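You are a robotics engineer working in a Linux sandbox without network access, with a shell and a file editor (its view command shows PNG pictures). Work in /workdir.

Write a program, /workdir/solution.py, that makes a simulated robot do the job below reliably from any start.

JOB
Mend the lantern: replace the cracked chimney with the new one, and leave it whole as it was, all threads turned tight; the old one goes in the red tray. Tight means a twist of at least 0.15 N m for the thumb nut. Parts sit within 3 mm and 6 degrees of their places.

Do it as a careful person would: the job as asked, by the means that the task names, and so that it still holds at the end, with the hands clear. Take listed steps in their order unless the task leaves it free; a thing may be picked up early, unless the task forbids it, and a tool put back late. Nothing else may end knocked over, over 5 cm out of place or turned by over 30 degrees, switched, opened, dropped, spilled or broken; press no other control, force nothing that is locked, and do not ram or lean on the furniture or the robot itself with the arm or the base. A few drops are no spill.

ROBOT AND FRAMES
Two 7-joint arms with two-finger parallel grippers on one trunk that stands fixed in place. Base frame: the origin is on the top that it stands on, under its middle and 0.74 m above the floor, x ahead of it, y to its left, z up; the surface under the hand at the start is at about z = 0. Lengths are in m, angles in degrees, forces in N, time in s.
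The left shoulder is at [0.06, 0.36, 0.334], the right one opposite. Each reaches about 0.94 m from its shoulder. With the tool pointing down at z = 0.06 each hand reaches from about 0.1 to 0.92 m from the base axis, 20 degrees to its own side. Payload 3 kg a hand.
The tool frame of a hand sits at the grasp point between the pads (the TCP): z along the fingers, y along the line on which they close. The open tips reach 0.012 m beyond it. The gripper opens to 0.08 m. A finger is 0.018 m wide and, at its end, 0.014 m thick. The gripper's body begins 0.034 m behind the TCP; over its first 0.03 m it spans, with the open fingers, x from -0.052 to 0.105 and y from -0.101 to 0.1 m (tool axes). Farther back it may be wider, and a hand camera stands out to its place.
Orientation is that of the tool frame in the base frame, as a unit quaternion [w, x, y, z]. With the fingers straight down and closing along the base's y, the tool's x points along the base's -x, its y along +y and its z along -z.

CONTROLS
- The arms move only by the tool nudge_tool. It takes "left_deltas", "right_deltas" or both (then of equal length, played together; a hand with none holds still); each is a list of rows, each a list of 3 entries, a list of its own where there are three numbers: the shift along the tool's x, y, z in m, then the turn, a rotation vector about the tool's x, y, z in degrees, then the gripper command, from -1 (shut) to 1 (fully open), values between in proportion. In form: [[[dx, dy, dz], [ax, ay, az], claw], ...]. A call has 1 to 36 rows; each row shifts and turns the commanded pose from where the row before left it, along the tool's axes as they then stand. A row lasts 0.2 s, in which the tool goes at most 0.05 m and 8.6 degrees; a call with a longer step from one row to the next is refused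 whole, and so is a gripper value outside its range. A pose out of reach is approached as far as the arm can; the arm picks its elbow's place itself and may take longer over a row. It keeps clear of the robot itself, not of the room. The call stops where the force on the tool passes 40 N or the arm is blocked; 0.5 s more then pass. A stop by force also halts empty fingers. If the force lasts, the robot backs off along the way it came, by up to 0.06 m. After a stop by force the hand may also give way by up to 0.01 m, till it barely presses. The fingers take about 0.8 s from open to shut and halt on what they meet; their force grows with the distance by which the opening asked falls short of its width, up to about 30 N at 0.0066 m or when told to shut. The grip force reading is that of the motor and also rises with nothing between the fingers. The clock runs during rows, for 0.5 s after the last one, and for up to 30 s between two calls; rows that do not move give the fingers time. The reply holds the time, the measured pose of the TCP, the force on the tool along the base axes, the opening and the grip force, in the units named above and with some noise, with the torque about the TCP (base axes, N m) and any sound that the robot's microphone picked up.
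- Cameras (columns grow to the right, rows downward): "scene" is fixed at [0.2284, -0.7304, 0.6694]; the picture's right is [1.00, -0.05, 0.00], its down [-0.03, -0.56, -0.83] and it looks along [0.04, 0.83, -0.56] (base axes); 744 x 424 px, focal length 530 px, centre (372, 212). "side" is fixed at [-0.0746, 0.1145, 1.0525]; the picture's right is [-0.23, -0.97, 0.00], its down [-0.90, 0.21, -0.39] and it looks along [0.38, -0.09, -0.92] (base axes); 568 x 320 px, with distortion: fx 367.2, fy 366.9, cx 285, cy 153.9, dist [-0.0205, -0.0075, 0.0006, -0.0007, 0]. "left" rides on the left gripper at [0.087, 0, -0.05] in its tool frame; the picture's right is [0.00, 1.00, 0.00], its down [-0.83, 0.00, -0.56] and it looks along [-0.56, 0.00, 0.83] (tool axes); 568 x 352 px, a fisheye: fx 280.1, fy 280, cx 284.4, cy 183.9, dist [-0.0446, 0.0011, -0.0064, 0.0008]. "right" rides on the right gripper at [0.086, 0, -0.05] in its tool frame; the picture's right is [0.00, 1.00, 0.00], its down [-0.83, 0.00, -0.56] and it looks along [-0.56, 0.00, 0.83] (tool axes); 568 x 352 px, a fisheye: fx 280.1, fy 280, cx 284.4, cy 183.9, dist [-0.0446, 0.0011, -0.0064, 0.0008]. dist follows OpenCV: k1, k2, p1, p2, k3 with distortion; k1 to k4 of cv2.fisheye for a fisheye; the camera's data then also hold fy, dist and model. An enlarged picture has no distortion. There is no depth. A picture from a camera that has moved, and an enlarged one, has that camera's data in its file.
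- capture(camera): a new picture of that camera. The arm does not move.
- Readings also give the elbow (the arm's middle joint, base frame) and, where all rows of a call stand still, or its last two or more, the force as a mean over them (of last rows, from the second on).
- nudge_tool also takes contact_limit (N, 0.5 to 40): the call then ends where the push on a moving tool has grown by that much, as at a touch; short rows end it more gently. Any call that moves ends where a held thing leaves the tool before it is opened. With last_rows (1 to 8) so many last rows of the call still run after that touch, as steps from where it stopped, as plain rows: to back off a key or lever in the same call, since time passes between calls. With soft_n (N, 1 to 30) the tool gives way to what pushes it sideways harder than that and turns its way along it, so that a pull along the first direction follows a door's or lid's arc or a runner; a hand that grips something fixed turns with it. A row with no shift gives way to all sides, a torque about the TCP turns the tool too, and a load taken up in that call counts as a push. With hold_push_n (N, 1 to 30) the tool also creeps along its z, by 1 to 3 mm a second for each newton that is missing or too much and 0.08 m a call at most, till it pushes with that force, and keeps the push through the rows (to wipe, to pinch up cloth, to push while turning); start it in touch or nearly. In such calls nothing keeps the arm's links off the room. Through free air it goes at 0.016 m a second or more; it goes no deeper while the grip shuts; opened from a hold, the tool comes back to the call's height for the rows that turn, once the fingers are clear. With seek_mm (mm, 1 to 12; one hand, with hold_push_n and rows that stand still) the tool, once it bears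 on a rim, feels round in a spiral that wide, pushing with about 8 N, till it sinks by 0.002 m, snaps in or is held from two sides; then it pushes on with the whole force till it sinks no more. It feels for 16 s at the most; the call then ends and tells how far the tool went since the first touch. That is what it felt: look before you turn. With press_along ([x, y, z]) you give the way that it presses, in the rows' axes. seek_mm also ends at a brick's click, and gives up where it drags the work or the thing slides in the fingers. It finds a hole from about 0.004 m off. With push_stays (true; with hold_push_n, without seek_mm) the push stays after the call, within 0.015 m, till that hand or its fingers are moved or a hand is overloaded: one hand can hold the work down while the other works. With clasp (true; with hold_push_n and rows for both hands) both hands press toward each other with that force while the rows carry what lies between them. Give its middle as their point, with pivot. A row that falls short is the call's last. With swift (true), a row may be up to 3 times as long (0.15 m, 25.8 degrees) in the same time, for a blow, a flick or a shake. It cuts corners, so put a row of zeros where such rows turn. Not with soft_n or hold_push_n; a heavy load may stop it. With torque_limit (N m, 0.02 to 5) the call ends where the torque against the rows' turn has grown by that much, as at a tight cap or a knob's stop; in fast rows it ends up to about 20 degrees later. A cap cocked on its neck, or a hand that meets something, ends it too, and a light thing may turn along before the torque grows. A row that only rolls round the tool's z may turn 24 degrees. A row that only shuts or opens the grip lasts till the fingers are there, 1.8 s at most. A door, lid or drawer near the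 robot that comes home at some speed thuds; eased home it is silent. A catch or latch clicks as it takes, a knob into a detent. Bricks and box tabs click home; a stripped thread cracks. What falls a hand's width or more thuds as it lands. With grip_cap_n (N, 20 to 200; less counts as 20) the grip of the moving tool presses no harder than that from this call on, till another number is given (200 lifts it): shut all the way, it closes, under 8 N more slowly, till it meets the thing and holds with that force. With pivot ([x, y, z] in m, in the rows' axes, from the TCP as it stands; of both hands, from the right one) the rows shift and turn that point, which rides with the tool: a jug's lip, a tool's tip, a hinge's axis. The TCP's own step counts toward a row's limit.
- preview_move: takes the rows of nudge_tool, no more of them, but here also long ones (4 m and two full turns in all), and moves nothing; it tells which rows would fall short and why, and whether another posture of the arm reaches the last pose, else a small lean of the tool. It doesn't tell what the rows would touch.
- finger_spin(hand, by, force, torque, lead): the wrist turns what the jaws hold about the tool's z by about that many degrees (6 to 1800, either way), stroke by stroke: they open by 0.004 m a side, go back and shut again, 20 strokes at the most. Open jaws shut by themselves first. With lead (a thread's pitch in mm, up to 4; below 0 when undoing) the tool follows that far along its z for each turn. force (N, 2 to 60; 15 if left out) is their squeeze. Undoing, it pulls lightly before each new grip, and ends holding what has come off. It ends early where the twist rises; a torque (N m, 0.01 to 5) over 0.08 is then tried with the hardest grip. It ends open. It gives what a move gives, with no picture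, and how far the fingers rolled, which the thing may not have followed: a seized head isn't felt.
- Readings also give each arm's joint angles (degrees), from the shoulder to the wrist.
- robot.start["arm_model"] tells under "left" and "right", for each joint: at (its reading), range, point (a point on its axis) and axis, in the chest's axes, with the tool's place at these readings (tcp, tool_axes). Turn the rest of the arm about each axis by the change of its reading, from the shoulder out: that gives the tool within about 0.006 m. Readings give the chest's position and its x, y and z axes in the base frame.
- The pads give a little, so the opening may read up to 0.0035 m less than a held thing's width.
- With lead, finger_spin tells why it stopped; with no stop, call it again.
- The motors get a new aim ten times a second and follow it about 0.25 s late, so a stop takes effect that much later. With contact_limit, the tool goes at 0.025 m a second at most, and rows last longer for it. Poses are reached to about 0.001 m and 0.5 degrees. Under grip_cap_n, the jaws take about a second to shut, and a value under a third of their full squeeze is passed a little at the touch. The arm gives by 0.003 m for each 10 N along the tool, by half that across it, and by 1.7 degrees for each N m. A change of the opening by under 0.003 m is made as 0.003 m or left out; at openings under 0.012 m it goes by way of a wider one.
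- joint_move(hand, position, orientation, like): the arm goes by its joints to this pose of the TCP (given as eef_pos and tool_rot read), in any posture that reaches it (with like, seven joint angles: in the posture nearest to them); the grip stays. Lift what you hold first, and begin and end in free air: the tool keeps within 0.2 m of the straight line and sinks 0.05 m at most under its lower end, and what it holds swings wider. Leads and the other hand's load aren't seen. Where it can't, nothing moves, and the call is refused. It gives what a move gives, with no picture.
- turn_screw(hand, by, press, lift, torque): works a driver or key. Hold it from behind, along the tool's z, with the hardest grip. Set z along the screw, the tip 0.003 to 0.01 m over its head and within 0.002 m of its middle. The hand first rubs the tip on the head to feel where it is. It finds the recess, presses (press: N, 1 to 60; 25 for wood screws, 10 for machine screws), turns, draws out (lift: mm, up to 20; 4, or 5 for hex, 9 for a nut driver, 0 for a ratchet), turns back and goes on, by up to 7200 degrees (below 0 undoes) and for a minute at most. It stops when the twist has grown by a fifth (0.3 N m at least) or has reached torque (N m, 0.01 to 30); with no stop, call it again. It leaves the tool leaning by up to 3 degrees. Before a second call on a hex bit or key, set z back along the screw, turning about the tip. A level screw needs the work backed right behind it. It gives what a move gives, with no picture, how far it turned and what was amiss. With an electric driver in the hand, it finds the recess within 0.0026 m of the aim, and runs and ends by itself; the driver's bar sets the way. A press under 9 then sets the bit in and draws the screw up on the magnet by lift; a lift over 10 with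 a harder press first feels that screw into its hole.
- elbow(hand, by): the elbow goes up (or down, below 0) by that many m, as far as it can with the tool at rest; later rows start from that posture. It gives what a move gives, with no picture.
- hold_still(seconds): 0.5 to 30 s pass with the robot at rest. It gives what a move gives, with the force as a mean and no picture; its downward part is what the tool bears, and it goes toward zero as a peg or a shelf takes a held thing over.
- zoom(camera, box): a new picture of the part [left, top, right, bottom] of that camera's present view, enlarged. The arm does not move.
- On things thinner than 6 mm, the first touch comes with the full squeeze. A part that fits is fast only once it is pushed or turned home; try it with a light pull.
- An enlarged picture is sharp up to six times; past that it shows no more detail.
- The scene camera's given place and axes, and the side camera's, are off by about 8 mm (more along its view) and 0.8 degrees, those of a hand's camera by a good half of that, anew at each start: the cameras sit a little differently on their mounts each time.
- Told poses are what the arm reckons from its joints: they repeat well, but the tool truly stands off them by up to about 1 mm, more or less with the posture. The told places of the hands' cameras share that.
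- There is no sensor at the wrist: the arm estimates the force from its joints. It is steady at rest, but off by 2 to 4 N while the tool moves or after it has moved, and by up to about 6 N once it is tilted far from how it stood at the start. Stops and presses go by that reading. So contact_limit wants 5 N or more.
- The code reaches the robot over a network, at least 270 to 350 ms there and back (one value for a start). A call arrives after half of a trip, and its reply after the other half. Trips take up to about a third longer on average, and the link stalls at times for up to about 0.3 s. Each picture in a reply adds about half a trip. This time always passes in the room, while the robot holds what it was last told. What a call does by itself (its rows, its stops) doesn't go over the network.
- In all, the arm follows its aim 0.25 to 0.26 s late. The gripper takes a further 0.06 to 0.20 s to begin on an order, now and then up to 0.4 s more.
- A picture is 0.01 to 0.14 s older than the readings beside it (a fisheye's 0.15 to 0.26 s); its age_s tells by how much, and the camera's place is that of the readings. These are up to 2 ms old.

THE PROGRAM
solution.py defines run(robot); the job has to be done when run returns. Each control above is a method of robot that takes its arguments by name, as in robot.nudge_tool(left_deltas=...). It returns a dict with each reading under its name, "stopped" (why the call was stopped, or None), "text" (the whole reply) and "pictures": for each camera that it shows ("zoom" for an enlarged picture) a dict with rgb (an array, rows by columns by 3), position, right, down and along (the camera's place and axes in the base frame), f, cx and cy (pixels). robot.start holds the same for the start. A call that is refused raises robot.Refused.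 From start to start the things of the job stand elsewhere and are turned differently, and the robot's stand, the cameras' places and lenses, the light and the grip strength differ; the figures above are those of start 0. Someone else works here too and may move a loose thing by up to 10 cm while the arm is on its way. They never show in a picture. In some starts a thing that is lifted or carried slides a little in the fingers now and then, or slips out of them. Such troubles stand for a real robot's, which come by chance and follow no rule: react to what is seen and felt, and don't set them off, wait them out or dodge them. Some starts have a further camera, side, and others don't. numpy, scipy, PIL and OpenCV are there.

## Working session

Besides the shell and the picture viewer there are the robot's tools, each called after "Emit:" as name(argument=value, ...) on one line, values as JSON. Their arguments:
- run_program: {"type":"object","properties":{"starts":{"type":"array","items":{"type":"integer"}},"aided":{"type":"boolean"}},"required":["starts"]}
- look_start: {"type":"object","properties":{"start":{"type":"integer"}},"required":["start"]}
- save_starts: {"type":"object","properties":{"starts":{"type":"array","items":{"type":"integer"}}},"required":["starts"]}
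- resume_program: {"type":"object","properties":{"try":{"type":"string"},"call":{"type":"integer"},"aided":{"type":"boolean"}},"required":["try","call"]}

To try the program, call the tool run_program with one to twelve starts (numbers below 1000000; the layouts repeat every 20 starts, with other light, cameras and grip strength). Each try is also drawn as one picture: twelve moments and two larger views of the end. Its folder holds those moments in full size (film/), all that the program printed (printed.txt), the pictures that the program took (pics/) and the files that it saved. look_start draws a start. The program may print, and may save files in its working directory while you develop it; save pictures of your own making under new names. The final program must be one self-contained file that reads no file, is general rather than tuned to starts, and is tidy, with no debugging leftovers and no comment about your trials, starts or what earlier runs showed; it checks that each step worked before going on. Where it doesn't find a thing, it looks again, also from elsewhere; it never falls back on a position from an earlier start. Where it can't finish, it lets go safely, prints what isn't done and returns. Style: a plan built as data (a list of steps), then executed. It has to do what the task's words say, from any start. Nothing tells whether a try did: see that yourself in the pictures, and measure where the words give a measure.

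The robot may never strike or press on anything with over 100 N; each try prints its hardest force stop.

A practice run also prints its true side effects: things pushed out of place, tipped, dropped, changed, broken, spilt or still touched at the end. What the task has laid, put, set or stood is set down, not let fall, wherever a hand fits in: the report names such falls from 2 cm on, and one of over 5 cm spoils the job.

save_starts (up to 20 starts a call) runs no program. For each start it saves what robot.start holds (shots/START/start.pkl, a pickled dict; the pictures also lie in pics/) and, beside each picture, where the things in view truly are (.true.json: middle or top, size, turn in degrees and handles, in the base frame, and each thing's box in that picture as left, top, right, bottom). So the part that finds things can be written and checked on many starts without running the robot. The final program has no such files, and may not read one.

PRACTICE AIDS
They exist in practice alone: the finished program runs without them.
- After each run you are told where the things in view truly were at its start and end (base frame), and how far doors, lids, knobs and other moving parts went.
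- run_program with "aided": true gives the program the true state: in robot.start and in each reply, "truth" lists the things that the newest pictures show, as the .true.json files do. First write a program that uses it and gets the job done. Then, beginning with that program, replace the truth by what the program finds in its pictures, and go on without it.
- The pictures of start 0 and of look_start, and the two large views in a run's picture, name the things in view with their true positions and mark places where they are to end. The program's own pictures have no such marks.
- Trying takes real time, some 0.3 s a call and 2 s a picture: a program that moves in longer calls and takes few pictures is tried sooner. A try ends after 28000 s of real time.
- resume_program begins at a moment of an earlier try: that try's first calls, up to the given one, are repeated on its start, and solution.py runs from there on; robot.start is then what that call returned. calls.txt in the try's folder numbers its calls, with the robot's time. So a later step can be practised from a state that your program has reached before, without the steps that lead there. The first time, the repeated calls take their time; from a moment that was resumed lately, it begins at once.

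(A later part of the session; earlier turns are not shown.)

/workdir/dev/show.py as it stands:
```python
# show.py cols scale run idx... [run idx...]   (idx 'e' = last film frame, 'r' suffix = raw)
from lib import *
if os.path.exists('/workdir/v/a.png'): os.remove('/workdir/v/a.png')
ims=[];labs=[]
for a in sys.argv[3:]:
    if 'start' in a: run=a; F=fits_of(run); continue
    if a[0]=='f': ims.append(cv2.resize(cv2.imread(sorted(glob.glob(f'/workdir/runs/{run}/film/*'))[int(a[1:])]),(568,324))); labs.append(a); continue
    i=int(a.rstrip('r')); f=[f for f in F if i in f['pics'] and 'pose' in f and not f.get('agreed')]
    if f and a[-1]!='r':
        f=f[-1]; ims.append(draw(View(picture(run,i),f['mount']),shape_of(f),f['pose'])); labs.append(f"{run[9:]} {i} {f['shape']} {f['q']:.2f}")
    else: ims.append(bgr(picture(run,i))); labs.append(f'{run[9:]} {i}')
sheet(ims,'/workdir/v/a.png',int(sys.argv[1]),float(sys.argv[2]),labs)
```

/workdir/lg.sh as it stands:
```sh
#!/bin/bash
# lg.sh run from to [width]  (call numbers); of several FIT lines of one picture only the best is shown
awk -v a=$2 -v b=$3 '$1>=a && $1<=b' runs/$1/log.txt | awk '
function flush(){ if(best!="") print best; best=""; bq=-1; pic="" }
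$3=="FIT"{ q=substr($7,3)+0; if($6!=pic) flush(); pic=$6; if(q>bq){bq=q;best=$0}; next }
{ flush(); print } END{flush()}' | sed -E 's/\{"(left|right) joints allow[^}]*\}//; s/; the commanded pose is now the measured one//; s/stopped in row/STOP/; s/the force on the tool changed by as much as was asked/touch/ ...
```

```bash
cd /workdir && ./lg.sh 026_start63 298 340 170
```

```text
 298 663.0 FIT nut pic 105 q=1.00 [614.8,346.0,-2.6,0.0,-15.0,-15.9] err [4.8,-3.0,-2.6] -87 tilt 0.0
 298 663.0 ===== take off the hood and lay it aside
 298 663.0 SPOT left 37 [480.0,480.0,0.0] 61
 298 663.0 SPOT right 52 [660.0,-370.0,0.0] 14
 299 667.9 l 9 [359.8,500.5,450.1] y-70.0 j7=-94.9 F [0.8,0.1,1.3] gap 0.032 0.1 
 300 671.7 r 14 [330.5,25.1,301.6] y93.2 j7=-41.7 F [-1.6,-1.4,0.4] gap 0.032 0.0 
 301 671.7 FIT hood pic 106 q=0.33 [325.2,15.7,143.4,90.4,-3.3,0.7] err [-130.8,-76.3,174.4] -24 tilt 116.0
 302 673.5 r 1 d[-5.2,-10.9,0.0] [326.3,13.9,301.1] y90.2 j7=-39.6 F [-2.2,0.2,1.4] gap 0.032 0.1 
 303 673.5 FIT hood pic 107 q=0.32 [328.9,12.1,133.8,90.0,-1.8,-1.7] err [-127.1,-79.9,164.8] -24 tilt 116.0
 304 675.4 r 1 d[3.7,-3.6,0.0] [330.0,10.3,301.8] y89.7 j7=-39.8 F [-3.3,0.7,-1.2] gap 0.032 0.1 
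 305 675.4 FIT hood pic 108 q=0.39 [326.3,12.7,112.9,90.2,-1.1,-1.8] err [-129.7,-79.3,143.9] -24 tilt 116.0
 306 677.5 r 1 d[0.0] [329.9,10.4,301.7] y89.7 j7=-39.8 F [-3.3,0.7,-1.2] gap 0.024 0.0 
 307 678.6 r 1 d[-4.7,-0.7,0.0] [324.8,10.0,301.4] y89.7 j7=-39.5 F [-0.7,0.6,1.2] gap 0.024 0.1 
 308 684.4 r 13 cl9 [325.0,9.9,177.1] y89.7 j7=-35.6 F [-1.4,-2.4,1.3] gap 0.024 0.1 
 309 684.4 FIT hood pic 109 q=0.17 [318.0,6.7,113.2,89.2,-1.1,-1.8] err [-138.0,-85.3,144.2] -25 tilt 116.0
 309 684.4 TROUBLE the hood is not seen where it should be
 310 686.8 r 4 [325.3,9.5,301.7] y89.7 j7=-39.7 F [-0.8,0.7,-1.0] gap 0.024 0.0 
 310 686.8 SPOT left 37 [480.0,480.0,0.0] 61
 310 686.8 SPOT right 52 [660.0,-370.0,0.0] 14
 311 686.8 FIT hood pic 110 q=0.43 [325.1,12.7,112.1,90.2,-0.7,-1.0] err [-130.9,-79.3,143.1] -24 tilt 116.0
 312 686.8 FIT hood pic 111 q=0.41 [325.0,12.7,111.9,90.2,-0.6,-0.7] err [-131.0,-79.3,142.9] -24 tilt 116.0
 313 694.2 r 13 cl9 [325.2,9.9,176.5] y89.7 j7=-35.6 F [-0.5,1.3,1.6] gap 0.024 0.1 
 314 694.2 FIT hood pic 112 q=0.31 [319.2,7.4,104.7,90.1] err [-136.8,-84.6,135.7] -24 tilt 116.0
 315 696.0 r 1 d[-6.0,-2.4,-6.8] [319.3,7.5,170.0] y89.8 j7=-35.1 F [0.5,2.5,0.9] gap 0.024 0.0 
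 316 697.4 r 1 d[0.0] cap200 [319.4,7.5,170.1] y89.7 j7=-35.2 F [0.5,2.5,1.0] gap 0.0 22.1 
 316 697.4 TROUBLE the fingers did not close on the hood
 317 698.9 r 1 d[0.0] [319.4,7.5,170.1] y89.7 j7=-35.2 F [0.5,2.4,0.9] gap 0.012 0.1 
 318 700.7 r 4 [319.1,7.3,302.1] y89.7 j7=-39.7 F [-0.2,0.6,-0.4] gap 0.012 0.1 
 318 700.7 SPOT left 37 [480.0,480.0,0.0] 61
 318 700.7 SPOT right 52 [660.0,-370.0,0.0] 14
 319 700.7 FIT hood pic 113 q=0.40 [323.2,11.8,111.7,90.2,-0.2,0.2] err [-132.8,-80.2,142.7] -24 tilt 116.0
 320 702.6 r 1 d[5.2,2.6,-0.0] [323.9,10.3,301.1] y89.8 j7=-39.7 F [-3.3,-0.3,0.2] gap 0.012 0.2 
 321 702.6 FIT hood pic 114 q=0.41 [324.5,12.6,111.8,90.2,-0.7,-0.3] err [-131.5,-79.4,142.8] -24 tilt 116.0
 322 704.7 r 1 d[0.0] [324.2,10.2,301.3] y89.7 j7=-39.7 F [-3.1,-0.4,1.0] gap 0.024 0.1 
 323 710.5 r 13 cl9 [324.4,10.0,176.1] y89.7 j7=-35.5 F [-0.8,0.5,0.7] gap 0.024 0.0 
 324 710.5 FIT hood pic 115 q=0.31 [318.8,7.5,104.5,90.0] err [-137.2,-84.5,135.5] -24 tilt 116.0
 325 712.2 r 1 d[-5.6,-2.5,-6.6] [319.2,7.8,169.3] y89.8 j7=-35.1 F [-0.1,1.6,1.2] gap 0.024 0.0 
 326 713.5 r 1 d[0.0] cap200 [319.4,7.6,169.4] y89.8 j7=-35.1 F [0.0,1.6,1.2] gap 0.0 23.2 
 326 713.5 TROUBLE the fingers did not close on the hood
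 327 714.8 r 1 d[0.0] [319.4,7.6,169.3] y89.8 j7=-35.1 F [-0.1,1.5,1.2] gap 0.012 0.0 
 328 716.5 r 4 [318.0,7.3,302.1] y89.8 j7=-39.8 F [-1.8,1.8,-1.6] gap 0.012 0.1 
 328 716.5 SPOT left 37 [480.0,480.0,0.0] 61
 328 716.5 SPOT right 52 [660.0,-370.0,0.0] 14
 329 716.5 FIT hood pic 116 q=0.41 [323.0,11.9,111.8,90.2,-0.2,0.5] err [-133.0,-80.1,142.8] -24 tilt 116.0
 330 718.5 r 1 d[5.8,2.5,-0.0] [324.7,9.4,301.1] y89.8 j7=-39.9 F [-2.8,0.1,0.8] gap 0.012 0.1 
 331 718.5 FIT hood pic 117 q=0.42 [324.9,12.5,112.1,90.2,-0.7,-1.0] err [-131.1,-79.5,143.1] -24 tilt 116.0
 332 720.8 r 1 d[0.0] [324.6,9.5,301.3] y89.7 j7=-39.9 F [-2.8,0.2,0.7] gap 0.024 0.1 
 333 726.6 r 13 cl9 [324.6,10.0,176.9] y89.7 j7=-35.6 F [-0.4,-0.3,3.0] gap 0.024 0.0 
 334 726.6 FIT hood pic 118 q=0.19 [319.3,7.5,113.4,87.6] err [-136.7,-84.5,144.4] -26 tilt 116.0
 334 726.6 TROUBLE the hood is not seen where it should be
 335 729.1 r 4 [324.1,9.7,301.1] y89.8 j7=-40.0 F [-2.1,-1.2,-0.3] gap 0.024 0.1 
 335 729.1 SPOT left 37 [480.0,480.0,0.0] 61
 335 729.1 SPOT right 52 [660.0,-370.0,0.0] 14
 336 729.1 FIT hood pic 119 q=0.41 [324.9,12.4,112.0,90.2,-0.7,-0.7] err [-131.1,-79.6,143.0] -24 tilt 116.0
 337 729.1 FIT hood pic 120 q=0.41 [324.9,12.4,111.8,90.2,-0.7,-0.5] err [-131.1,-79.6,142.8] -24 tilt 116.0
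 338 736.8 r 13 cl9 [324.6,9.8,176.3] y89.8 j7=-35.6 F [-2.1,0.6,1.0] gap 0.024 0.0 
 339 736.8 FIT hood pic 121 q=0.29 [318.7,7.6,104.8,89.8] err [-137.3,-84.4,135.8] -24 tilt 116.0
 339 736.8 TROUBLE the hood is not seen where it should be
 340 739.2 r 4 [324.3,9.9,301.3] y89.8 j7=-40.0 F [-1.7,0.6,0.5] gap 0.024 0.1 
```

```bash
cd /workdir && ./lg.sh 026_start63 234 297 170 | grep -v "not seen there"
```

```text
 234 505.5 FIT stud pic 89 q=1.00 [325.2,-32.7,144.8,0.0] err [-0.8,-0.7,-1.2] -90 tilt 0.0
 234 505.5 ===== lay the second thumb nut aside
 234 505.5 SPOT left 53 [610.0,350.0,0.0] -46
 234 505.5 SPOT right 51 [640.0,-360.0,0.0] 45
 234 505.5 SPOT left 53 [610.0,350.0,0.0] -46
 235 508.6 l 6 [326.2,-30.9,304.8] y-131.7 j7=-82.1 F [0.5,-0.7,-0.6] gap 0.0228 29.2 
 236 511.7 l 11 [452.7,139.5,304.0] y-93.6 j7=-70.0 F [-0.5,-2.1,0.7] gap 0.0228 29.5 
 236 511.7 INJECT second thumb nut [452.7,139.5,288.9]
 237 513.5 SOUND ['heard: thud']
 237 513.5 l 1 d[0.0] [452.4,139.3,303.9] y-93.6 j7=-70.0 F [-0.5,-2.0,1.1] gap 0.0288 0.1 
 238 515.1 l 1 d[0.0] [452.4,139.3,303.9] y-93.6 j7=-70.0 F [-0.5,-2.0,1.1] gap 0.0 22.4 
 238 515.1 TROUBLE the second thumb nut has left the fingers
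 239 516.4 l 1 d[0.0] [452.5,139.3,303.9] y-93.6 j7=-70.0 F [-0.6,-2.1,1.1] gap 0.012 0.1 
 240 517.9 l 3 [451.3,139.6,369.1] y-74.2 j7=-51.9 F [0.1,-1.4,0.8] gap 0.012 0.0 
 241 517.9 SCAN NUT [90] [597.4,16.8]:0.80 [464.9,131.8]:0.74 [587.4,-45.7]:0.61
 241 517.9 SCAN NUT [90] [322.4,204.3,146.0,0.0]:0.70 [557.4,141.8,146.0,0.0]:0.63 [452.4,164.3,146.0,0.0]:0.61
 242 517.9 FIT nut pic 91 q=0.70 [470.3,131.8,5.5,0.0,-26.0,5.3] err [4.3,0.8,8.5] 52 tilt 37.0
 243 523.6 l 11 [469.4,131.6,300.9] y12.1 j7=33.8 F [0.5,-0.6,1.5] gap 0.012 0.0 
 244 523.6 FIT nut pic 92 q=0.56 [464.2,131.9,20.0,0.0] err [-1.8,0.9,23.0] 52 tilt 37.0
 244 523.6 SPOT left 53 [610.0,350.0,0.0] -46
 244 523.6 SPOT right 51 [640.0,-360.0,0.0] 45
 245 526.9 l 1 d[-6.1,0.1,0.0] [462.7,131.4,300.9] y5.7 j7=27.4 F [2.7,-1.2,0.1] gap 0.012 0.0 
 246 526.9 FIT nut pic 93 q=0.72 [467.9,132.3,16.1,0.0,-27.3,6.4] err [1.9,1.3,19.1] 52 tilt 37.0
 247 529.9 l 2 [466.5,132.7,301.1] y13.6 j7=35.0 F [-0.5,-0.5,0.7] gap 0.012 0.1 
 248 529.9 FIT nut pic 94 q=0.73 [468.5,132.7,13.5,0.0,-27.5,7.6] err [2.5,1.7,16.5] 52 tilt 37.0
 249 533.1 l 1 d[0.0] [466.7,132.8,301.3] y13.4 j7=34.9 F [-0.6,-0.9,0.8] gap 0.032 0.0 
 250 534.3 l 1 d[-6.3,-1.6,0.0] [460.8,130.7,301.3] y16.0 j7=36.8 F [1.2,0.3,0.6] gap 0.032 0.0 
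 251 546.3 l 28 cl9 [459.9,131.1,26.0] y16.0 j7=70.8 F [0.1,0.1,1.7] gap 0.032 0.0 
 252 546.3 FIT nut pic 95 q=0.85 [469.8,132.1,8.8,0.0,-34.9,7.8] err [3.8,1.1,11.8] 52 tilt 37.0
 253 548.0 l 1 d[1.3,-1.1,-5.0] [461.3,129.9,21.5] y16.0 j7=71.6 F [-1.2,0.5,3.8] gap 0.032 0.1 
 254 549.8 l 1 d[0.0] cap200 [461.2,129.9,21.4] y16.0 j7=71.7 F [-0.6,0.4,2.4] gap 0.0232 28.8 
 255 551.9 l 6 [461.1,130.0,46.1] y16.0 j7=68.3 F [0.6,0.3,-0.8] gap 0.0232 29.3 
 255 551.9 SPOT left 53 [610.0,350.0,0.0] -46
 256 555.5 l 13 [461.3,129.6,301.7] y16.0 j7=36.3 F [1.1,-0.6,-1.1] gap 0.0232 29.3 
 257 559.3 l 14 [610.1,350.0,301.5] y-45.9 j7=-44.2 F [-0.4,0.1,-0.1] gap 0.0232 28.3 
 258 559.3 FIT nut pic 96 q=0.78 [615.7,342.1,288.7,-62.0,-28.5,7.3] err [0.7,-0.9,9.7] 51 tilt 31.0
 259 561.0 l 1 d[-5.6,7.9,0.0] [603.5,357.5,301.9] y-46.3 j7=-45.8 F [0.7,-0.7,-1.6] gap 0.0232 28.3 
 260 572.9 l 28 cl9 [603.7,357.1,28.5] y-46.3 j7=-34.0 F [0.5,-0.9,1.5] gap 0.0232 28.6 
 261 575.0 l 12 cl5 [603.8,358.3,21.0] y-46.3 j7=-33.8 F [-0.9,-0.1,1.7] gap 0.0232 28.7 STOP 6 (left hand): touch; the commanded pose now lies on the row's line,as far a
 262 576.8 l 1 d[0.0] [603.8,358.2,21.0] y-46.3 j7=-33.8 F [-0.5,-0.2,1.3] gap 0.032 0.1 
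 263 578.5 l 4 [603.6,357.5,61.0] y-46.3 j7=-35.5 F [1.5,-0.3,-0.9] gap 0.032 0.1 
 264 580.9 l 7 [604.0,357.0,302.7] y-46.3 j7=-45.6 F [-1.0,-0.1,-0.9] gap 0.032 0.1 
 265 582.0 l 1 d[5.7,-8.0,-0.0] [610.1,349.3,302.1] y-45.8 j7=-43.8 F [0.2,-1.0,0.4] gap 0.032 0.1 
 266 582.0 FIT nut pic 97 q=0.96 [614.9,350.0,-0.8,-62.4,0.2,-0.3] err [0.9,1.0,-0.8] 35 tilt 0.0
 267 584.9 l 1 d[5.4,-0.3,0.0] [615.7,349.3,302.2] y-45.8 j7=-43.6 F [-0.5,-0.5,0.1] gap 0.032 0.0 
 268 597.4 l 29 cl9 [615.0,349.5,15.0] y-45.6 j7=-31.8 F [0.0,-0.3,0.2] gap 0.032 0.1 
 269 597.4 FIT nut pic 98 q=0.92 [614.0,350.3,1.1,-62.4] err [0.0,1.3,1.1] 35 tilt 0.0
 270 599.0 l 1 d[-0.6,0.4,0.7] [613.6,349.8,15.3] y-45.8 j7=-31.8 F [0.3,-0.4,0.0] gap 0.032 0.0 
 271 600.1 l 1 d[0.3,0.3,0.5] [613.9,349.8,16.4] y-45.6 j7=-31.8 F [0.8,-0.4,-0.5] gap 0.032 0.0 
 272 601.4 l 1 d[0.0] cap200 [614.4,350.1,16.4] y-45.6 j7=-31.8 F [0.6,0.2,-0.9] gap 0.0232 28.8 
 273 603.4 l 6 [614.7,349.9,37.4] y-45.6 j7=-32.7 F [-0.6,-0.1,-0.3] gap 0.0 22.0 STOP 6 (left hand): the held thing left the tool 
 273 603.4 TROUBLE the left arm was stopped: STOP 6 (left hand): the held thing left the tool
 274 604.7 l 1 d[0.0] [614.5,349.8,37.1] y-45.6 j7=-32.6 F [-0.6,-0.1,-0.2] gap 0.012 0.1 
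 275 607.1 l 7 [614.2,349.2,302.6] y-45.8 j7=-43.7 F [0.0,0.2,0.9] gap 0.012 0.1 
 276 608.5 l 2 [613.5,349.3,369.9] y-46.3 j7=-45.3 F [0.2,-0.8,1.5] gap 0.012 0.1 
 277 608.5 SCAN NUT [99] [614.3,355.1]:0.74 [464.3,150.1]:0.58 [414.3,247.6]:0.53
 277 608.5 SCAN NUT [99] [606.8,150.1,146.0,0.0]:0.73 [594.3,375.1,146.0,0.0]:0.71 [456.8,337.6,146.0,0.0]:0.70
 278 608.5 FIT nut pic 100 q=0.90 [614.0,350.2,-0.5,0.0] err [1.0,1.2,-0.5] -86 tilt 0.0
 279 612.2 l 2 [613.5,349.6,302.1] y-46.2 j7=-44.3 F [1.1,-1.8,0.8] gap 0.012 0.1 
 280 612.2 FIT nut pic 101 q=0.93 [613.2,350.6,0.8,0.0] err [0.2,1.6,0.8] -86 tilt 0.0
 280 612.2 SPOT left 53 [610.0,350.0,0.0] -46
 280 612.2 SPOT right 51 [640.0,-360.0,0.0] 45
 281 612.2 FIT nut pic 102 q=0.93 [613.3,350.5,0.5,0.0] err [0.3,1.5,0.5] -86 tilt 0.0
 282 617.6 l 1 d[0.0] [613.5,349.6,301.9] y-46.2 j7=-44.3 F [0.9,-1.6,0.6] gap 0.032 0.0 
 283 630.1 l 29 cl9 [614.0,349.7,15.9] y-46.2 j7=-32.4 F [1.3,-1.1,2.3] gap 0.032 0.0 
 284 630.1 FIT nut pic 103 q=0.91 [612.3,350.1,0.9,0.0] err [-0.7,1.1,0.9] -86 tilt 0.0
 285 631.8 l 1 d[-1.0,0.2,0.0] [613.0,350.2,15.6] y-46.2 j7=-32.4 F [1.8,-1.1,1.3] gap 0.032 0.1 
 286 632.9 l 1 d[-0.4,-0.1,0.2] [613.1,350.1,15.6] y-46.2 j7=-32.4 F [1.8,-1.1,1.2] gap 0.032 0.0 
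 287 634.0 l 1 d[-0.4,0.0,0.2] [611.9,350.3,15.6] y-46.2 j7=-32.4 F [1.6,-0.8,1.1] gap 0.032 0.0 
 288 635.2 l 1 d[0.0] cap200 [612.1,350.3,15.6] y-46.2 j7=-32.4 F [1.7,-0.7,1.1] gap 0.0228 28.6 
 289 637.4 l 6 [611.9,350.2,41.0] y-46.2 j7=-33.4 F [0.1,-0.5,-1.4] gap 0.0228 29.2 
 289 637.4 SPOT left 53 [610.0,350.0,0.0] -46
 290 641.2 l 14 [611.6,349.7,302.6] y-46.2 j7=-44.4 F [-0.2,-0.2,-1.0] gap 0.0228 29.4 
 291 641.2 FIT nut pic 104 q=0.87 [612.2,348.7,287.6,0.0] err [0.2,0.7,0.6] -87 tilt 0.0
 292 643.0 l 1 d[-2.8,0.8,0.0] [609.6,350.3,302.1] y-46.2 j7=-44.5 F [0.6,-1.1,-1.1] gap 0.0228 29.0 
 293 655.0 l 28 cl9 [609.3,350.6,26.0] y-46.2 j7=-32.6 F [0.4,-0.1,0.5] gap 0.0228 29.2 
 294 657.4 l 8 cl5 [609.5,351.1,15.5] y-46.2 j7=-32.2 F [0.2,0.5,0.7] gap 0.0228 28.7 STOP 8 (left hand): touch; the commanded pose now lies on the row's line,as far alon
 295 658.8 l 1 d[0.0] [609.5,351.1,15.4] y-46.2 j7=-32.2 F [0.4,0.3,0.4] gap 0.032 0.0 
 296 660.7 l 5 [608.9,350.9,55.5] y-46.2 j7=-33.9 F [0.8,-2.1,-2.2] gap 0.032 0.1 
 297 663.0 l 7 [608.8,351.3,302.6] y-46.2 j7=-44.7 F [2.0,-1.2,-0.9] gap 0.032 0.2 
```

```bash
cd /workdir && ./lg.sh 026_start63 205 233 170 | grep -v "not seen there" | tail -32; python3 dev/show.py 3 0.7 026_start63 85r 88r 89r 90r 106r 110
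```

```text
 207 452.2 FIT nut pic 79 q=0.88 [327.2,-31.7,151.2,0.0] err [0.2,0.3,0.2] 86 tilt 0.0
 208 454.6 l 4 [327.7,-30.4,165.9] y-132.1 j7=-72.8 F [1.0,0.0,0.4] gap 0.032 0.1 
 209 454.6 FIT nut pic 80 q=0.92 [326.9,-31.1,151.4,0.0] err [-0.1,0.9,0.4] 86 tilt 0.0
 209 454.6 AGREED [326.9,-31.3,151.5,0.0] err [-0.1,0.7,0.5] 86 tilt 0.0
 210 456.2 l 1 d[-0.5,-0.5,0.3] [327.2,-31.3,166.7] y-131.6 j7=-72.3 F [-0.1,0.4,-0.1] gap 0.032 0.1 
 211 463.5 l 24 cap200 [327.0,-31.3,166.7] y-41.8 j7=16.5 F [1.1,0.4,0.6] gap 0.032 0.1 
 212 463.5 FIT nut pic 81 q=0.89 [326.7,-31.9,151.6,0.0] err [0.7,0.1,0.6] 87 tilt 0.0
 213 465.7 l 4 [327.0,-31.3,166.3] y-132.1 j7=-73.3 F [0.7,-0.6,1.4] gap 0.032 0.1 
 214 465.7 FIT nut pic 82 q=0.91 [326.4,-31.1,151.8,0.0] err [0.4,0.9,0.8] 87 tilt 0.0
 214 465.7 AGREED [326.4,-31.4,151.8,0.0] err [0.4,0.6,0.8] 87 tilt 0.0
 215 467.4 l 1 d[-0.3,-0.1,0.3] [326.9,-31.2,167.7] y-131.7 j7=-72.9 F [0.4,-0.5,1.0] gap 0.032 0.1 
 216 474.5 l 24 cap200 [326.7,-31.3,167.7] y-41.6 j7=16.6 F [0.1,-0.3,0.5] gap 0.032 0.0 
 217 474.5 FIT nut pic 83 q=0.89 [326.9,-32.0,152.1,0.0] err [0.9,0.0,0.1] 87 tilt 0.0
 218 476.8 l 4 [326.6,-31.2,167.3] y-131.9 j7=-73.3 F [0.4,-0.9,0.4] gap 0.032 0.0 
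 219 476.8 FIT nut pic 84 q=0.92 [326.3,-31.2,152.3,0.0] err [0.3,0.8,0.3] 87 tilt 0.0
 219 476.8 AGREED [326.4,-31.3,152.5,0.0] err [0.4,0.7,0.5] 87 tilt 0.0
 220 484.2 l 24 cap200 [326.5,-31.4,167.9] y-41.8 j7=16.0 F [0.6,-0.8,0.2] gap 0.032 0.0 
 221 484.2 FIT nut pic 85 q=0.89 [326.4,-32.0,152.8,0.0] err [0.4,-0.0,0.8] 87 tilt 0.0
 222 486.6 l 4 [326.7,-31.1,168.3] y-131.9 j7=-73.1 F [0.7,0.4,1.1] gap 0.032 0.1 
 223 486.6 FIT nut pic 86 q=0.93 [326.3,-31.2,152.9,0.0] err [0.3,0.8,0.9] 87 tilt 0.0
 223 486.6 AGREED [326.2,-31.6,152.9,0.0] err [0.2,0.4,0.9] 87 tilt 0.0
 224 488.3 l 1 d[-0.3,-0.2,-0.2] [326.5,-31.0,168.2] y-131.5 j7=-72.7 F [0.9,0.3,1.0] gap 0.032 0.1 
 225 489.3 l 1 d[-0.2,-0.4,-0.2] [326.5,-31.7,167.6] y-131.5 j7=-72.5 F [0.2,-0.1,1.5] gap 0.032 0.0 
 226 496.3 l 24 cap200 [325.8,-31.6,168.0] y-41.5 j7=16.5 F [0.4,-1.5,0.0] gap 0.032 0.0 
 227 496.3 FIT nut pic 87 q=0.90 [326.4,-32.0,152.6,0.0] err [0.4,-0.0,0.6] 86 tilt 0.0
 228 498.6 l 4 [326.7,-32.0,167.4] y-132.2 j7=-73.5 F [-0.4,-0.2,1.2] gap 0.032 0.1 
 229 498.6 FIT nut pic 88 q=0.91 [326.0,-31.3,152.8,0.0] err [0.0,0.7,0.8] 86 tilt 0.0
 229 498.6 AGREED [326.0,-31.5,152.9,0.0] err [0.0,0.5,0.9] 86 tilt 0.0
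 230 500.3 l 1 d[-0.4,0.3,0.3] [325.2,-31.6,168.6] y-131.7 j7=-73.2 F [0.5,0.2,0.4] gap 0.032 0.1 
 231 501.4 l 1 d[0.5,0.1,-0.4] [326.1,-31.1,167.8] y-131.7 j7=-73.2 F [-0.8,-0.3,0.4] gap 0.032 0.1 
 232 502.7 l 1 d[0.0] cap200 [326.1,-31.5,168.0] y-131.7 j7=-73.1 F [0.9,-0.4,-0.5] gap 0.0228 29.3 
 233 505.5 l 9 [326.7,-31.3,192.7] y-131.7 j7=-75.9 F [0.4,-1.1,-1.2] gap 0.0228 28.9 
```

View /workdir/v/a.png

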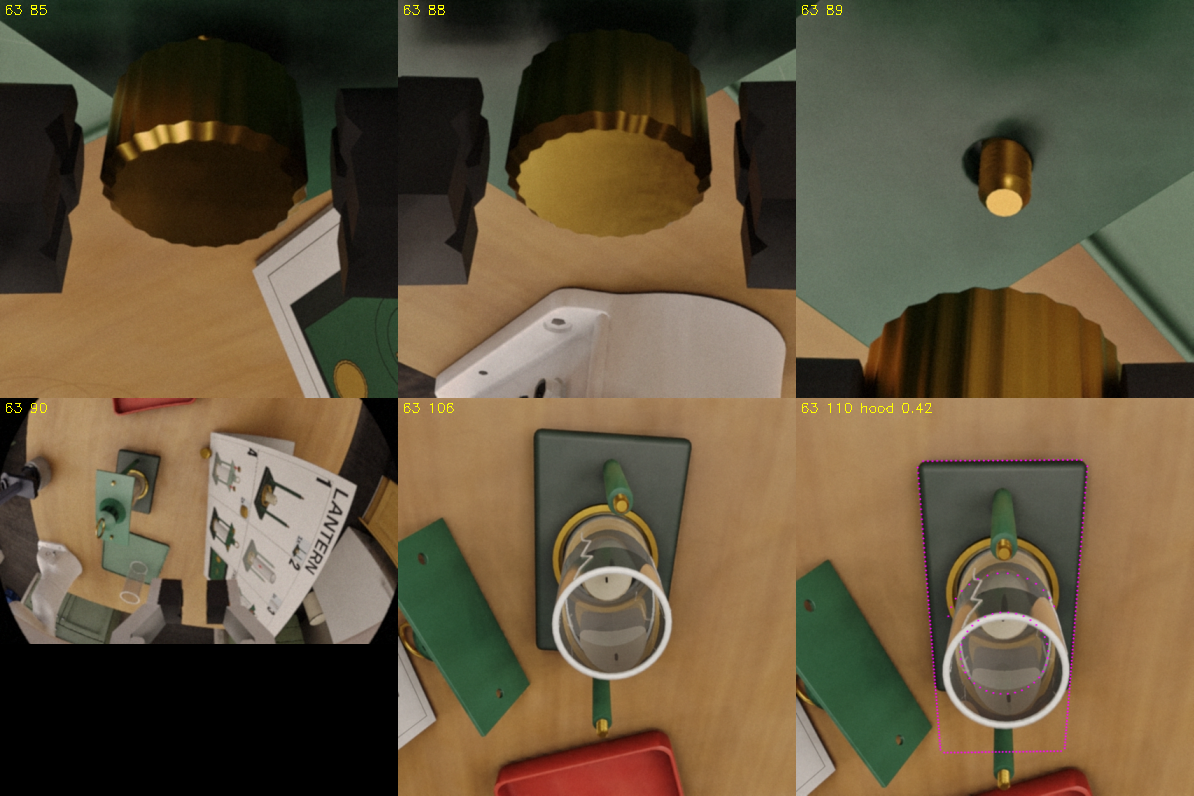

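```bash
cd /workdir && ls runs/026_start63/ runs/026_start63/film; grep -n "" runs/026_start63/calls.txt | sed -n '250,260p' | cut -c1-200; python3 dev/show.py 3 0.75 026_start63 f7 f8 f9 f10 f11 99r
```

```text
runs/026_start63/:
calls.txt
film
film.png
fits.pkl
log.txt
pics
printed.txt
solution.py
states.pkl

runs/026_start63/film:
00_0s.png
01_20s.png
02_62s.png
03_86s.png
04_119s.png
05_157s.png
06_226s.png
07_291s.png
08_383s.png
09_477s.png
10_663s.png
11_743s.png
250:250 534.3 s nudge_tool
251:251 546.3 s nudge_tool
252:252 546.7 s zoom
253:253 548.0 s nudge_tool
254:254 549.8 s nudge_tool
255:255 551.9 s nudge_tool
256:256 555.5 s nudge_tool
257:257 559.3 s nudge_tool
258:258 559.7 s zoom
259:259 561.0 s nudge_tool
260:260 572.9 s nudge_tool
```

View /workdir/v/a.png

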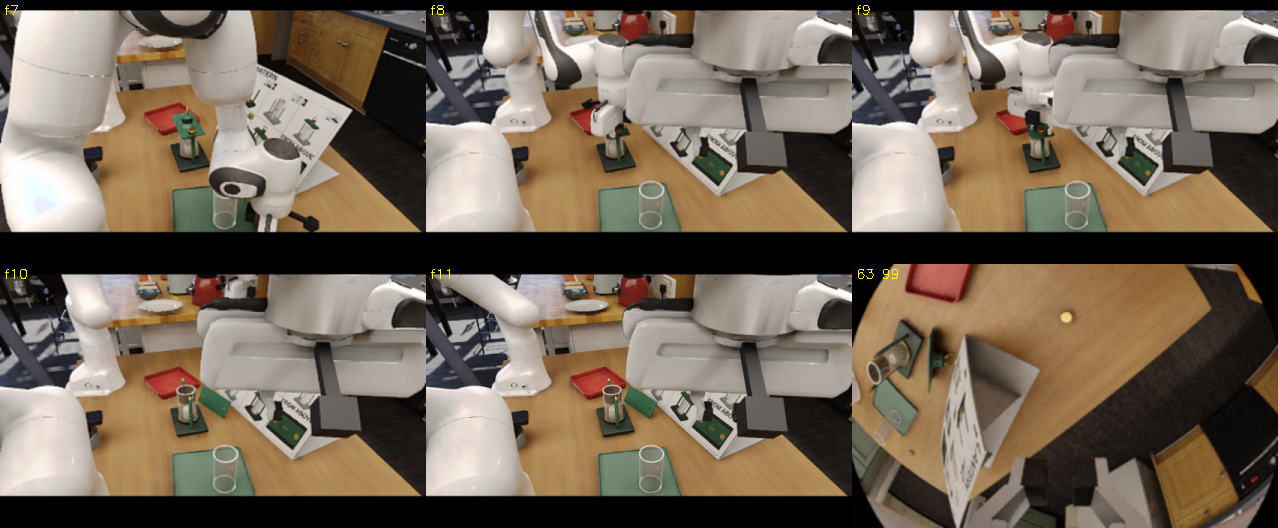

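```bash
cd /workdir && ls runs | awk -F_ '{print $1}' | sort | uniq -c | tr '\n' ' '; echo; for d in runs/0{1,2}*; do [ -f $d/log.txt ] || continue; awk -v d=$(basename $d) '/=====/{step=$0; sub(/.*===== /,"",step)} /INJECT/{inj=$1} /TROUBLE/ && /left the (fingers|tool)/ { if (!(inj && $1-inj<6) && $1!=last+1) print d, $1, step, ($0 ~ /tool/ ? "STOP" : ""); last=$1 }' $d/log.txt; done | head -70
```

```text
      1 002       1 003       2 004       1 005       1 006       1 007       1 008       1 009       1 010       1 011       1 012       1 013       1 014       1 015       1 016       1 017      12 018       3 019       8 020       1 021      12 022       1 023       1 024      12 025      12 026 
019_start21 175 unscrew the first thumb nut and lay it aside STOP
019_start21 543 seat the new chimney in the lantern STOP
020_start20 324 seat the new chimney in the lantern STOP
020_start21 276 take off the hood and lay it aside STOP
020_start22 250 unscrew the second thumb nut and lay it aside STOP
020_start22 281 unscrew the second thumb nut and lay it aside STOP
020_start26 269 unscrew the second thumb nut and lay it aside STOP
022_start30 116 lay the first thumb nut aside STOP
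022_start31 105 unscrew the first thumb nut STOP
022_start37 306 stand the cracked chimney in the red tray STOP
022_start37 370 put the hood back on STOP
024_start30 117 lay the first thumb nut aside STOP
025_start48 121 lay the first thumb nut aside 
025_start50 124 lay the first thumb nut aside 
026_start55 108 lay the first thumb nut aside STOP
026_start58 435 put the hood back on STOP
026_start58 587 start the second thumb nut on its stud STOP
026_start58 587 start the second thumb nut on its stud 
026_start61 372 start the first thumb nut on its stud STOP
026_start61 372 start the first thumb nut on its stud 
026_start61 388 start the first thumb nut on its stud STOP
026_start61 388 start the first thumb nut on its stud 
026_start63 273 lay the second thumb nut aside STOP
```

```bash
cd /workdir && for d in runs/0{19,2}*; do [ -f $d/log.txt ] || continue; grep -B1 "nudge.*held thing left the tool" $d/log.txt | grep -v "^--" | grep nudge | sed -E "s/^/$(basename $d) /; s/; the commanded.*//; s/ j7=.*gap/ gap/; s/stopped in row/STOP/; s/\(.* hand\): the held thing left the tool/LEFT/; s/, /,/g; s/ +/ /g; s/nudge//; s/\{.grip_cap_n.: ([0-9]+)\}/cap\1/; s/\{.contact_limit.: ([0-9]+)\}/cl\1/" | cut -c1-130; done
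```

```text
019_start21 174 307.9  l 8 [649.3,390.4,304.2] y-42.1 gap 0.0221 36.3 {"left joints allow a turn about the tool's z of": [160.0,-1
019_start21 175 310.0  l 5 [689.8,279.1,304.2] y-7.5 gap 0.0 27.8 STOP 5 LEFT
019_start21 542 979.0  l 8 [601.9,202.0,409.5] y-61.8 gap 0.0563 21.4 {"left joints allow a turn about the tool's z of": [160.0,-1
019_start21 543 983.3  l 15 [430.3,416.4,408.1] y52.3 gap 0.0269 0.1 STOP 15 LEFT
020_start20 323 625.8  r 5 [341.2,-266.1,139.4] y63.2 gap 0.0579 20.3 {"right joints allow a turn about the tool's z of": [140.0,-
020_start20 324 627.6  r 7 [340.3,-265.5,319.7] y63.2 gap 0.0403 0.0 STOP 5 LEFT
020_start21 275 523.1  r 1 d[0.0,0.0,0.0] cap200 [399.4,12.7,206.8] y74.8 gap 0.0039 35.9 {"right joints allow a turn about the to
020_start21 276 525.0  r 5 [399.7,12.7,232.4] y74.8 gap 0.0 28.1 STOP 5 LEFT
020_start22 249 449.6  r 1 d[0.0,0.0,0.0] cap200 [605.8,-55.4,167.9] y10.6 gap 0.0226 44.6 {"right joints allow a turn about the t
020_start22 250 452.1  r 9 [605.6,-55.4,192.5] y10.6 gap 0.0 34.2 STOP 9 LEFT
020_start22 280 500.1  r 1 d[0.0,0.0,0.0] cap200 [606.1,-54.6,167.0] y13.6 gap 0.0226 44.4 {"right joints allow a turn about the t
020_start22 281 501.9  r 9 [605.5,-54.2,182.6] y13.6 gap 0.0 34.2 STOP 6 LEFT
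020_start26 268 478.1  r 1 d[0.0,0.0,0.0] cap200 [439.7,124.1,168.3] y108.6 gap 0.0227 39.7 {"right joints allow a turn about the 
020_start26 269 480.8  r 9 [439.4,124.2,193.3] y108.6 gap 0.0 31.2 STOP 9 LEFT
022_start30 115 220.8  r 6 [306.6,70.1,302.0] y20.9 gap 0.0228 39.2 {"right joints allow a turn about the tool's z of": [110.0,-24
022_start30 116 226.0  r 28 [567.6,-293.3,301.8] y38.9 gap 0.0 29.8 STOP 23 LEFT
022_start31 104 219.9  r 1 d[0.0,0.0,0.0] cap200 [212.1,23.7,166.9] y90.6 gap 0.0226 32.9 {"right joints allow a turn about the to
022_start31 105 222.6  r 9 [212.7,23.2,191.9] y90.6 gap 0.0 26.3 STOP 9 LEFT
022_start37 305 643.6  r 5 [581.3,11.9,150.7] y76.4 gap 0.058 20.8 {"right joints allow a turn about the tool's z of": [190.0,-200
022_start37 306 645.1  r 8 [581.3,12.7,218.5] y76.5 gap 0.0437 0.0 STOP 4 LEFT
022_start37 369 779.7  l 1 d[0.0,0.0,0.0] cap200 [669.8,459.2,65.0] y-36.2 gap 0.004 40.9 {"left joints allow a turn about the too
022_start37 370 782.0  l 6 [669.5,459.2,90.5] y-36.2 gap 0.0 32.0 STOP 6 LEFT
024_start30 116 222.9  r 6 [306.5,69.6,301.9] y20.9 gap 0.0228 38.5 {"right joints allow a turn about the tool's z of": [110.0,-24
024_start30 117 228.2  r 28 [568.6,-293.8,301.7] y38.8 gap 0.0 30.2 STOP 23 LEFT
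025_start48 120 235.2  r 1 d[0.8,-0.3,0.0] [440.9,-440.2,302.5] y33.0 gap 0.0226 36.8 {"right joints allow a turn about the tool's
025_start48 121 243.7  r 28 cl9 [440.4,-440.9,108.0] y33.0 gap 0.0 29.1 STOP 20 LEFT
025_start50 123 235.6  r 1 d[-0.7,0.4,-0.0] [639.0,-359.4,304.4] y44.8 gap 0.0228 33.9 {"right joints allow a turn about the tool'
025_start50 124 243.9  r 28 cl9 [639.1,-359.4,113.9] y44.8 gap 0.0 26.1 STOP 20 LEFT
026_start55 108 220.5  r 4 [539.7,18.8,241.4] y10.4 gap 0.0 29.6 STOP 3 LEFT
026_start58 434 929.0  l 6 [648.5,370.2,90.5] y-45.2 gap 0.0039 39.8 {"left joints allow a turn about the tool's z of": [200.0,-20
026_start58 435 930.8  l 11 [648.3,371.1,184.4] y-45.3 gap 0.0 31.1 STOP 5 LEFT
026_start58 587 1245.2  l 14 [648.9,31.1,152.0] y-74.7 gap 0.0 30.9 STOP 6 LEFT
026_start61 371 773.4  r 6 [668.7,-70.0,40.2] y70.6 gap 0.0226 41.5 {"right joints allow a turn about the tool's z of": [190.0,-19
026_start61 372 774.9  r 2 [669.1,-70.2,76.8] y70.6 gap 0.0 31.2 STOP 2 LEFT
026_start61 388 809.1  r 14 [665.3,-73.8,254.4] y70.6 gap 0.0 32.4 STOP 12 LEFT
026_start63 272 601.4  l 1 d[0.0,0.0,0.0] cap200 [614.4,350.1,16.4] y-45.6 gap 0.0232 28.8 {"left joints allow a turn about the to
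026_start63 273 603.4  l 6 [614.7,349.9,37.4] y-45.6 gap 0.0 22.0 STOP 6 LEFT
```

```bash
cd /workdir && for s in 56 57 52; do echo == $s; grep "TROUBLE\|INJECT\|SOUND\|=====" runs/026_start$s/log.txt | grep -v "not seen there" | cut -c1-140 | tail -n +4 | tail -12; done; n=$(grep INJECT runs/026_start57/log.txt | tail -1 | awk '{print $1}'); ./lg.sh 026_start57 $n $((n+45)) 200 | grep -v "not seen there"
```

```text
== 56
  35   61.5 ===== unscrew the first thumb nut
 121  237.6 ===== lay the first thumb nut aside
 132  266.1 ===== unscrew the second thumb nut
 213  442.5 ===== lay the second thumb nut aside
 215  447.6 INJECT second thumb nut [297.0, 56.5, 286.9]
 216  448.8 SOUND ['heard: thud']
 217  450.4 TROUBLE the second thumb nut has left the fingers
 227  473.8 TROUBLE the left hand does not get to its place: stopped in row 1 (left hand): the force on the tool changed by as much as was a
 233  495.6 TROUBLE the right hand does not get to its place: stopped in row 2 (right hand): the force on the tool changed by as much as was
 239  518.2 TROUBLE the left hand does not get to its place: stopped in row 2 (left hand): the force on the tool changed by as much as was a
 245  541.7 TROUBLE the right hand does not get to its place: stopped in row 1 (right hand): the force on the tool changed by as much as was
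== 57
 281  595.2 TROUBLE the new chimney has left the fingers
 320  670.7 TROUBLE the new chimney is not seen where it should be
 350  741.2 TROUBLE the left hand does not get to its place: out of reach
 353  744.5 TROUBLE the left hand does not get to its place: out of reach
 355  746.6 TROUBLE the left hand does not get to its place: out of reach
 357  748.9 TROUBLE the left hand does not get to its place: out of reach
 358  750.0 TROUBLE the left hand does not get to its place: out of reach
 359  751.0 TROUBLE the left hand does not get to its place: out of reach
 360  752.0 TROUBLE the left hand does not get to its place: out of reach
 361  753.1 TROUBLE the left hand does not get to its place: out of reach
 362  754.1 TROUBLE the left hand does not get to its place: out of reach
 363  755.1 TROUBLE the left hand does not get to its place: out of reach
== 52
 256  594.6 TROUBLE the hood has left the fingers
 278  641.2 ===== stand the cracked chimney in the red tray
 293  673.0 INJECT cracked chimney [381.0, -366.5, 192.1]
 294  674.2 SOUND ['heard: thud']
 295  677.1 TROUBLE the cracked chimney has left the fingers
 317  729.6 TROUBLE the left hand does not get to its place: out of reach
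 318  730.7 TROUBLE the left hand does not get to its place: out of reach
 319  731.7 TROUBLE the left hand does not get to its place: out of reach
 320  733.1 TROUBLE the left hand does not get to its place: out of reach
 321  734.1 TROUBLE the left hand does not get to its place: out of reach
 322  735.2 TROUBLE the left hand does not get to its place: out of reach
 323  736.3 TROUBLE the left hand does not get to its place: out of reach
 279 590.9 l 6 [473.4,215.4,303.3] y-68.0 j7=-54.8 F [0.4,0.9,-1.6] gap 0.0568 19.0 
 279 590.9 INJECT new chimney [472.6,215.5,194.3]
 280 592.2 SOUND ['heard: thud']
 280 592.2 l 1 d[0.0] [473.2,215.2,304.1] y-67.8 j7=-54.7 F [0.4,0.5,-0.4] gap 0.0628 0.3 
 281 595.2 l 1 d[0.0] [473.2,215.2,303.8] y-67.8 j7=-54.7 F [0.4,0.4,-0.4] gap 0.0 0.1 
 281 595.2 TROUBLE the new chimney has left the fingers
 282 596.4 l 1 d[0.0] [473.2,215.2,303.8] y-67.8 j7=-54.7 F [0.4,0.4,-0.4] gap 0.012 0.1 
 283 597.7 l 2 [472.7,214.8,371.9] y-63.9 j7=-52.0 F [0.1,0.1,-0.6] gap 0.012 0.0 
 284 597.7 SCAN LYING_CHIMNEY [100] [464.9,295.3,0.0,100.0]:0.56 [472.4,245.3,0.0,100.0]:0.39 [272.4,152.8,0.0,170.0]:0.36
 284 597.7 SCAN LYING_CHIMNEY [100] [464.9,297.8,18.0,100.0]:0.51 [469.9,247.8,18.0,90.0]:0.38 [272.4,160.3,18.0,170.0]:0.37
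 284 597.7 SCAN CHIMNEY [100] [297.4,60.3]:0.13 [532.4,62.8]:0.12 [579.9,80.3]:0.10
 284 597.7 SCAN CHIMNEY [100] [304.9,75.3,18.0,0.0]:0.13 [524.9,75.3,18.0,0.0]:0.12 [347.4,37.8,18.0,0.0]:0.10
 285 597.7 FIT lying pic 101 q=0.28 [471.0,294.3,-6.7,-83.2,-3.5,11.8] err [9.0,-5.7,-0.7] 90 tilt 90.0
 286 597.7 FIT lying pic 102 q=0.05 [476.6,242.0,18.4,-83.6,-11.5,10.9] err [14.6,-58.0,24.4] 89 tilt 90.0
 287 597.7 FIT lying pic 103 q=0.09 [269.6,155.1,-4.3,-1.4,-12.7,13.4] err [-192.4,-144.9,1.7] -8 tilt 90.0
 288 597.7 FIT lying pic 104 q=0.15 [280.7,62.7,14.7,-99.8,13.1,14.0] err [-181.3,-237.3,20.7] 73 tilt 90.0
 289 611.1 l 12 [473.4,214.9,371.4] y26.2 j7=32.7 F [1.2,-0.1,0.4] gap 0.012 0.1 
 290 611.1 SCAN LYING_CHIMNEY [105] [464.9,305.3,0.0,100.0]:0.73 [459.9,355.3,0.0,100.0]:0.39 [472.4,255.3,0.0,100.0]:0.38
 290 611.1 SCAN LYING_CHIMNEY [105] [462.4,300.3,18.0,100.0]:0.73 [469.9,250.3,18.0,100.0]:0.36 [459.9,350.3,18.0,90.0]:0.35
 290 611.1 SCAN CHIMNEY [105] [534.9,25.3]:0.12 [517.4,72.8]:0.11 [449.9,302.8]:0.08
 290 611.1 SCAN CHIMNEY [105] [527.4,32.8,18.0,0.0]:0.10 [444.9,292.8,18.0,0.0]:0.07 [624.9,335.3,18.0,0.0]:0.07
 291 611.1 FIT lying pic 106 q=0.23 [458.3,299.6,7.6,-83.2,0.0,-10.6] err [-3.7,-0.4,13.6] 90 tilt 90.0
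 292 611.1 FIT lying pic 107 q=0.07 [453.0,336.4,6.6,-86.0,-16.3,-12.4] err [-9.0,36.4,12.6] 87 tilt 90.0
 293 611.1 FIT lying pic 108 q=0.00 [468.4,261.5,4.9,-84.5,-9.6,-0.1] err [6.4,-38.5,10.9] 89 tilt 90.0
 294 624.3 l 23 [473.5,215.1,371.8] y-154.1 j7=-137.4 F [-0.5,-0.1,1.5] gap 0.012 0.0 
 295 624.3 SCAN LYING_CHIMNEY [109] [459.9,302.8,0.0,100.0]:0.70 [284.9,112.8,0.0,90.0]:0.39 [454.9,352.8,0.0,100.0]:0.37
 295 624.3 SCAN LYING_CHIMNEY [109] [464.9,302.8,18.0,100.0]:0.67 [272.4,160.3,18.0,160.0]:0.40 [299.9,117.8,18.0,90.0]:0.36
 295 624.3 SCAN CHIMNEY [109] [557.4,52.8]:0.12 [327.4,50.3]:0.10 [484.9,267.8]:0.09
 295 624.3 SCAN CHIMNEY [109] [554.9,65.3,18.0,0.0]:0.12 [339.9,62.8,18.0,0.0]:0.10 [382.4,35.3,18.0,0.0]:0.09
 296 624.3 FIT lying pic 110 q=0.20 [469.2,298.7,7.0,-83.0,-0.4,11.0] err [7.2,-1.3,13.0] -90 tilt 90.0
 297 624.3 FIT lying pic 111 q=0.10 [271.9,106.3,-4.4,-89.8,-10.7,-0.1] err [-190.1,-193.7,1.6] 83 tilt 90.0
 298 624.3 FIT lying pic 112 q=0.04 [457.3,338.3,-4.6,-80.9,-16.3,-0.6] err [-4.7,38.3,1.4] -88 tilt 90.0
 299 624.3 FIT lying pic 113 q=0.07 [477.8,241.3,16.7,-80.6,-10.6,10.4] err [15.8,-58.7,22.7] -88 tilt 90.0
 300 638.1 l 15 [280.2,319.3,482.0] y-34.8 j7=-44.9 F [2.5,-0.8,-1.7] gap 0.012 0.0 
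 301 639.9 r 5 [279.5,-319.5,479.1] y34.7 j7=-31.0 F [2.7,-1.5,-0.1] gap 0.0798 0.2 
 305 639.9 SCAN LYING_CHIMNEY [114,115,116,117] [460.0,297.5,0.0,100.0]:0.62 [182.5,170.0]:0.48 [467.5,247.5,0.0,100.0]:0.42
 305 639.9 SCAN LYING_CHIMNEY [114,115,116,117] [465.0,305.0,18.0,100.0]:0.72 [467.5,255.0,18.0,90.0]:0.52 [467.5,355.0,18.0,90.0]:0.45
 305 639.9 SCAN CHIMNEY [114,115,116,117] [435.0,-240.0]:0.43 [477.5,-207.5]:0.13 [390.0,-262.5]:0.11
 305 639.9 SCAN CHIMNEY [114,115,116,117] [432.5,-235.0,18.0,0.0]:0.48 [450.0,-187.5,18.0,0.0]:0.13 [275.0,177.5,18.0,0.0]:0.11
 306 647.0 r 5 [359.3,-499.9,448.9] y69.8 j7=-77.4 F [2.9,-0.8,-0.7] gap 0.0798 0.0 
 307 649.2 l 6 [460.5,297.2,371.0] y-53.5 j7=-55.6 F [-0.5,0.3,0.6] gap 0.012 0.0 
 308 649.2 SCAN LYING_CHIMNEY [118] [465.0,295.0,0.0,100.0]:0.74 [472.5,245.0,0.0,100.0]:0.47 [260.0,157.5,0.0,170.0]:0.45
 308 649.2 SCAN LYING_CHIMNEY [118] [465.0,297.5,18.0,100.0]:0.72 [260.0,167.5,18.0,170.0]:0.48 [470.0,247.5,18.0,100.0]:0.43
 308 649.2 SCAN CHIMNEY [118] [297.5,172.5]:0.16 [270.0,115.0]:0.10 [270.0,215.0]:0.09
 308 649.2 SCAN CHIMNEY [118] [302.5,182.5,18.0,0.0]:0.17 [552.5,97.5,18.0,0.0]:0.13 [280.0,227.5,18.0,0.0]:0.10
 309 649.2 FIT lying pic 119 q=0.36 [462.1,298.8,7.2,-83.1,-0.4,-4.1] err [0.1,-1.2,13.2] 90 tilt 90.0
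 310 654.1 l 4 [461.7,298.3,303.5] y-83.0 j7=-83.0 F [0.7,-0.3,2.3] gap 0.012 0.0 
 311 654.1 FIT lying pic 120 q=0.39 [462.6,302.1,13.7,-82.9,-0.4,-1.6] err [0.6,2.1,19.7] -90 tilt 90.0
 312 659.3 l 8 [580.8,9.4,304.1] y-65.9 j7=-23.9 F [-1.2,0.2,1.5] gap 0.012 0.1 
 313 659.3 FIT foot pic 121 q=0.65 [579.5,8.6,0.1,113.7] err [1.5,-1.4,0.1] -0 tilt 0.0
 314 662.5 l 8 [465.3,302.4,303.3] y-82.3 j7=-83.2 F [0.9,-0.6,-0.9] gap 0.012 0.0 
 315 662.5 FIT lying pic 122 q=0.42 [454.6,298.2,8.7,-82.8,-0.2,-17.1] err [-7.4,-1.8,14.7] -90 tilt 90.0
 316 666.2 l 1 d[-10.8,-5.2,0.0] [454.9,297.5,303.0] y-82.3 j7=-82.8 F [1.3,1.2,-1.2] gap 0.012 0.0 
 317 666.2 FIT lying pic 123 q=0.33 [463.9,299.6,14.4,-83.0,-0.4,1.8] err [1.9,-0.4,20.4] 90 tilt 90.0
 318 666.2 FIT lying pic 124 q=0.39 [463.2,302.3,13.7,-83.0,-0.4,0.0] err [1.2,2.3,19.7] 90 tilt 90.0
 319 670.7 l 3 [554.3,311.1,302.5] y-82.3 j7=-79.6 F [-0.4,-0.9,-0.4] gap 0.012 0.0 
 320 670.7 FIT lying pic 125 q=0.11 [464.5,300.0,8.0,-83.0,-0.1,0.0] err [2.5,-0.0,14.0] 90 tilt 90.0
 320 670.7 TROUBLE the new chimney is not seen where it should be
 321 673.7 l 8 [581.3,8.5,304.3] y-65.8 j7=-23.7 F [-1.1,0.9,0.8] gap 0.012 0.1 
 322 673.7 FIT foot pic 126 q=0.68 [579.2,8.8,0.1,113.6] err [1.2,-1.2,0.1] -0 tilt 0.0
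 323 676.9 l 8 [460.0,299.3,303.4] y-82.7 j7=-82.4 F [1.3,-1.6,0.0] gap 0.012 0.0 
 324 676.9 FIT lying pic 127 q=0.36 [466.8,300.0,14.6,-83.0,-0.4,6.7] err [4.8,0.0,20.6] -90 tilt 90.0
```

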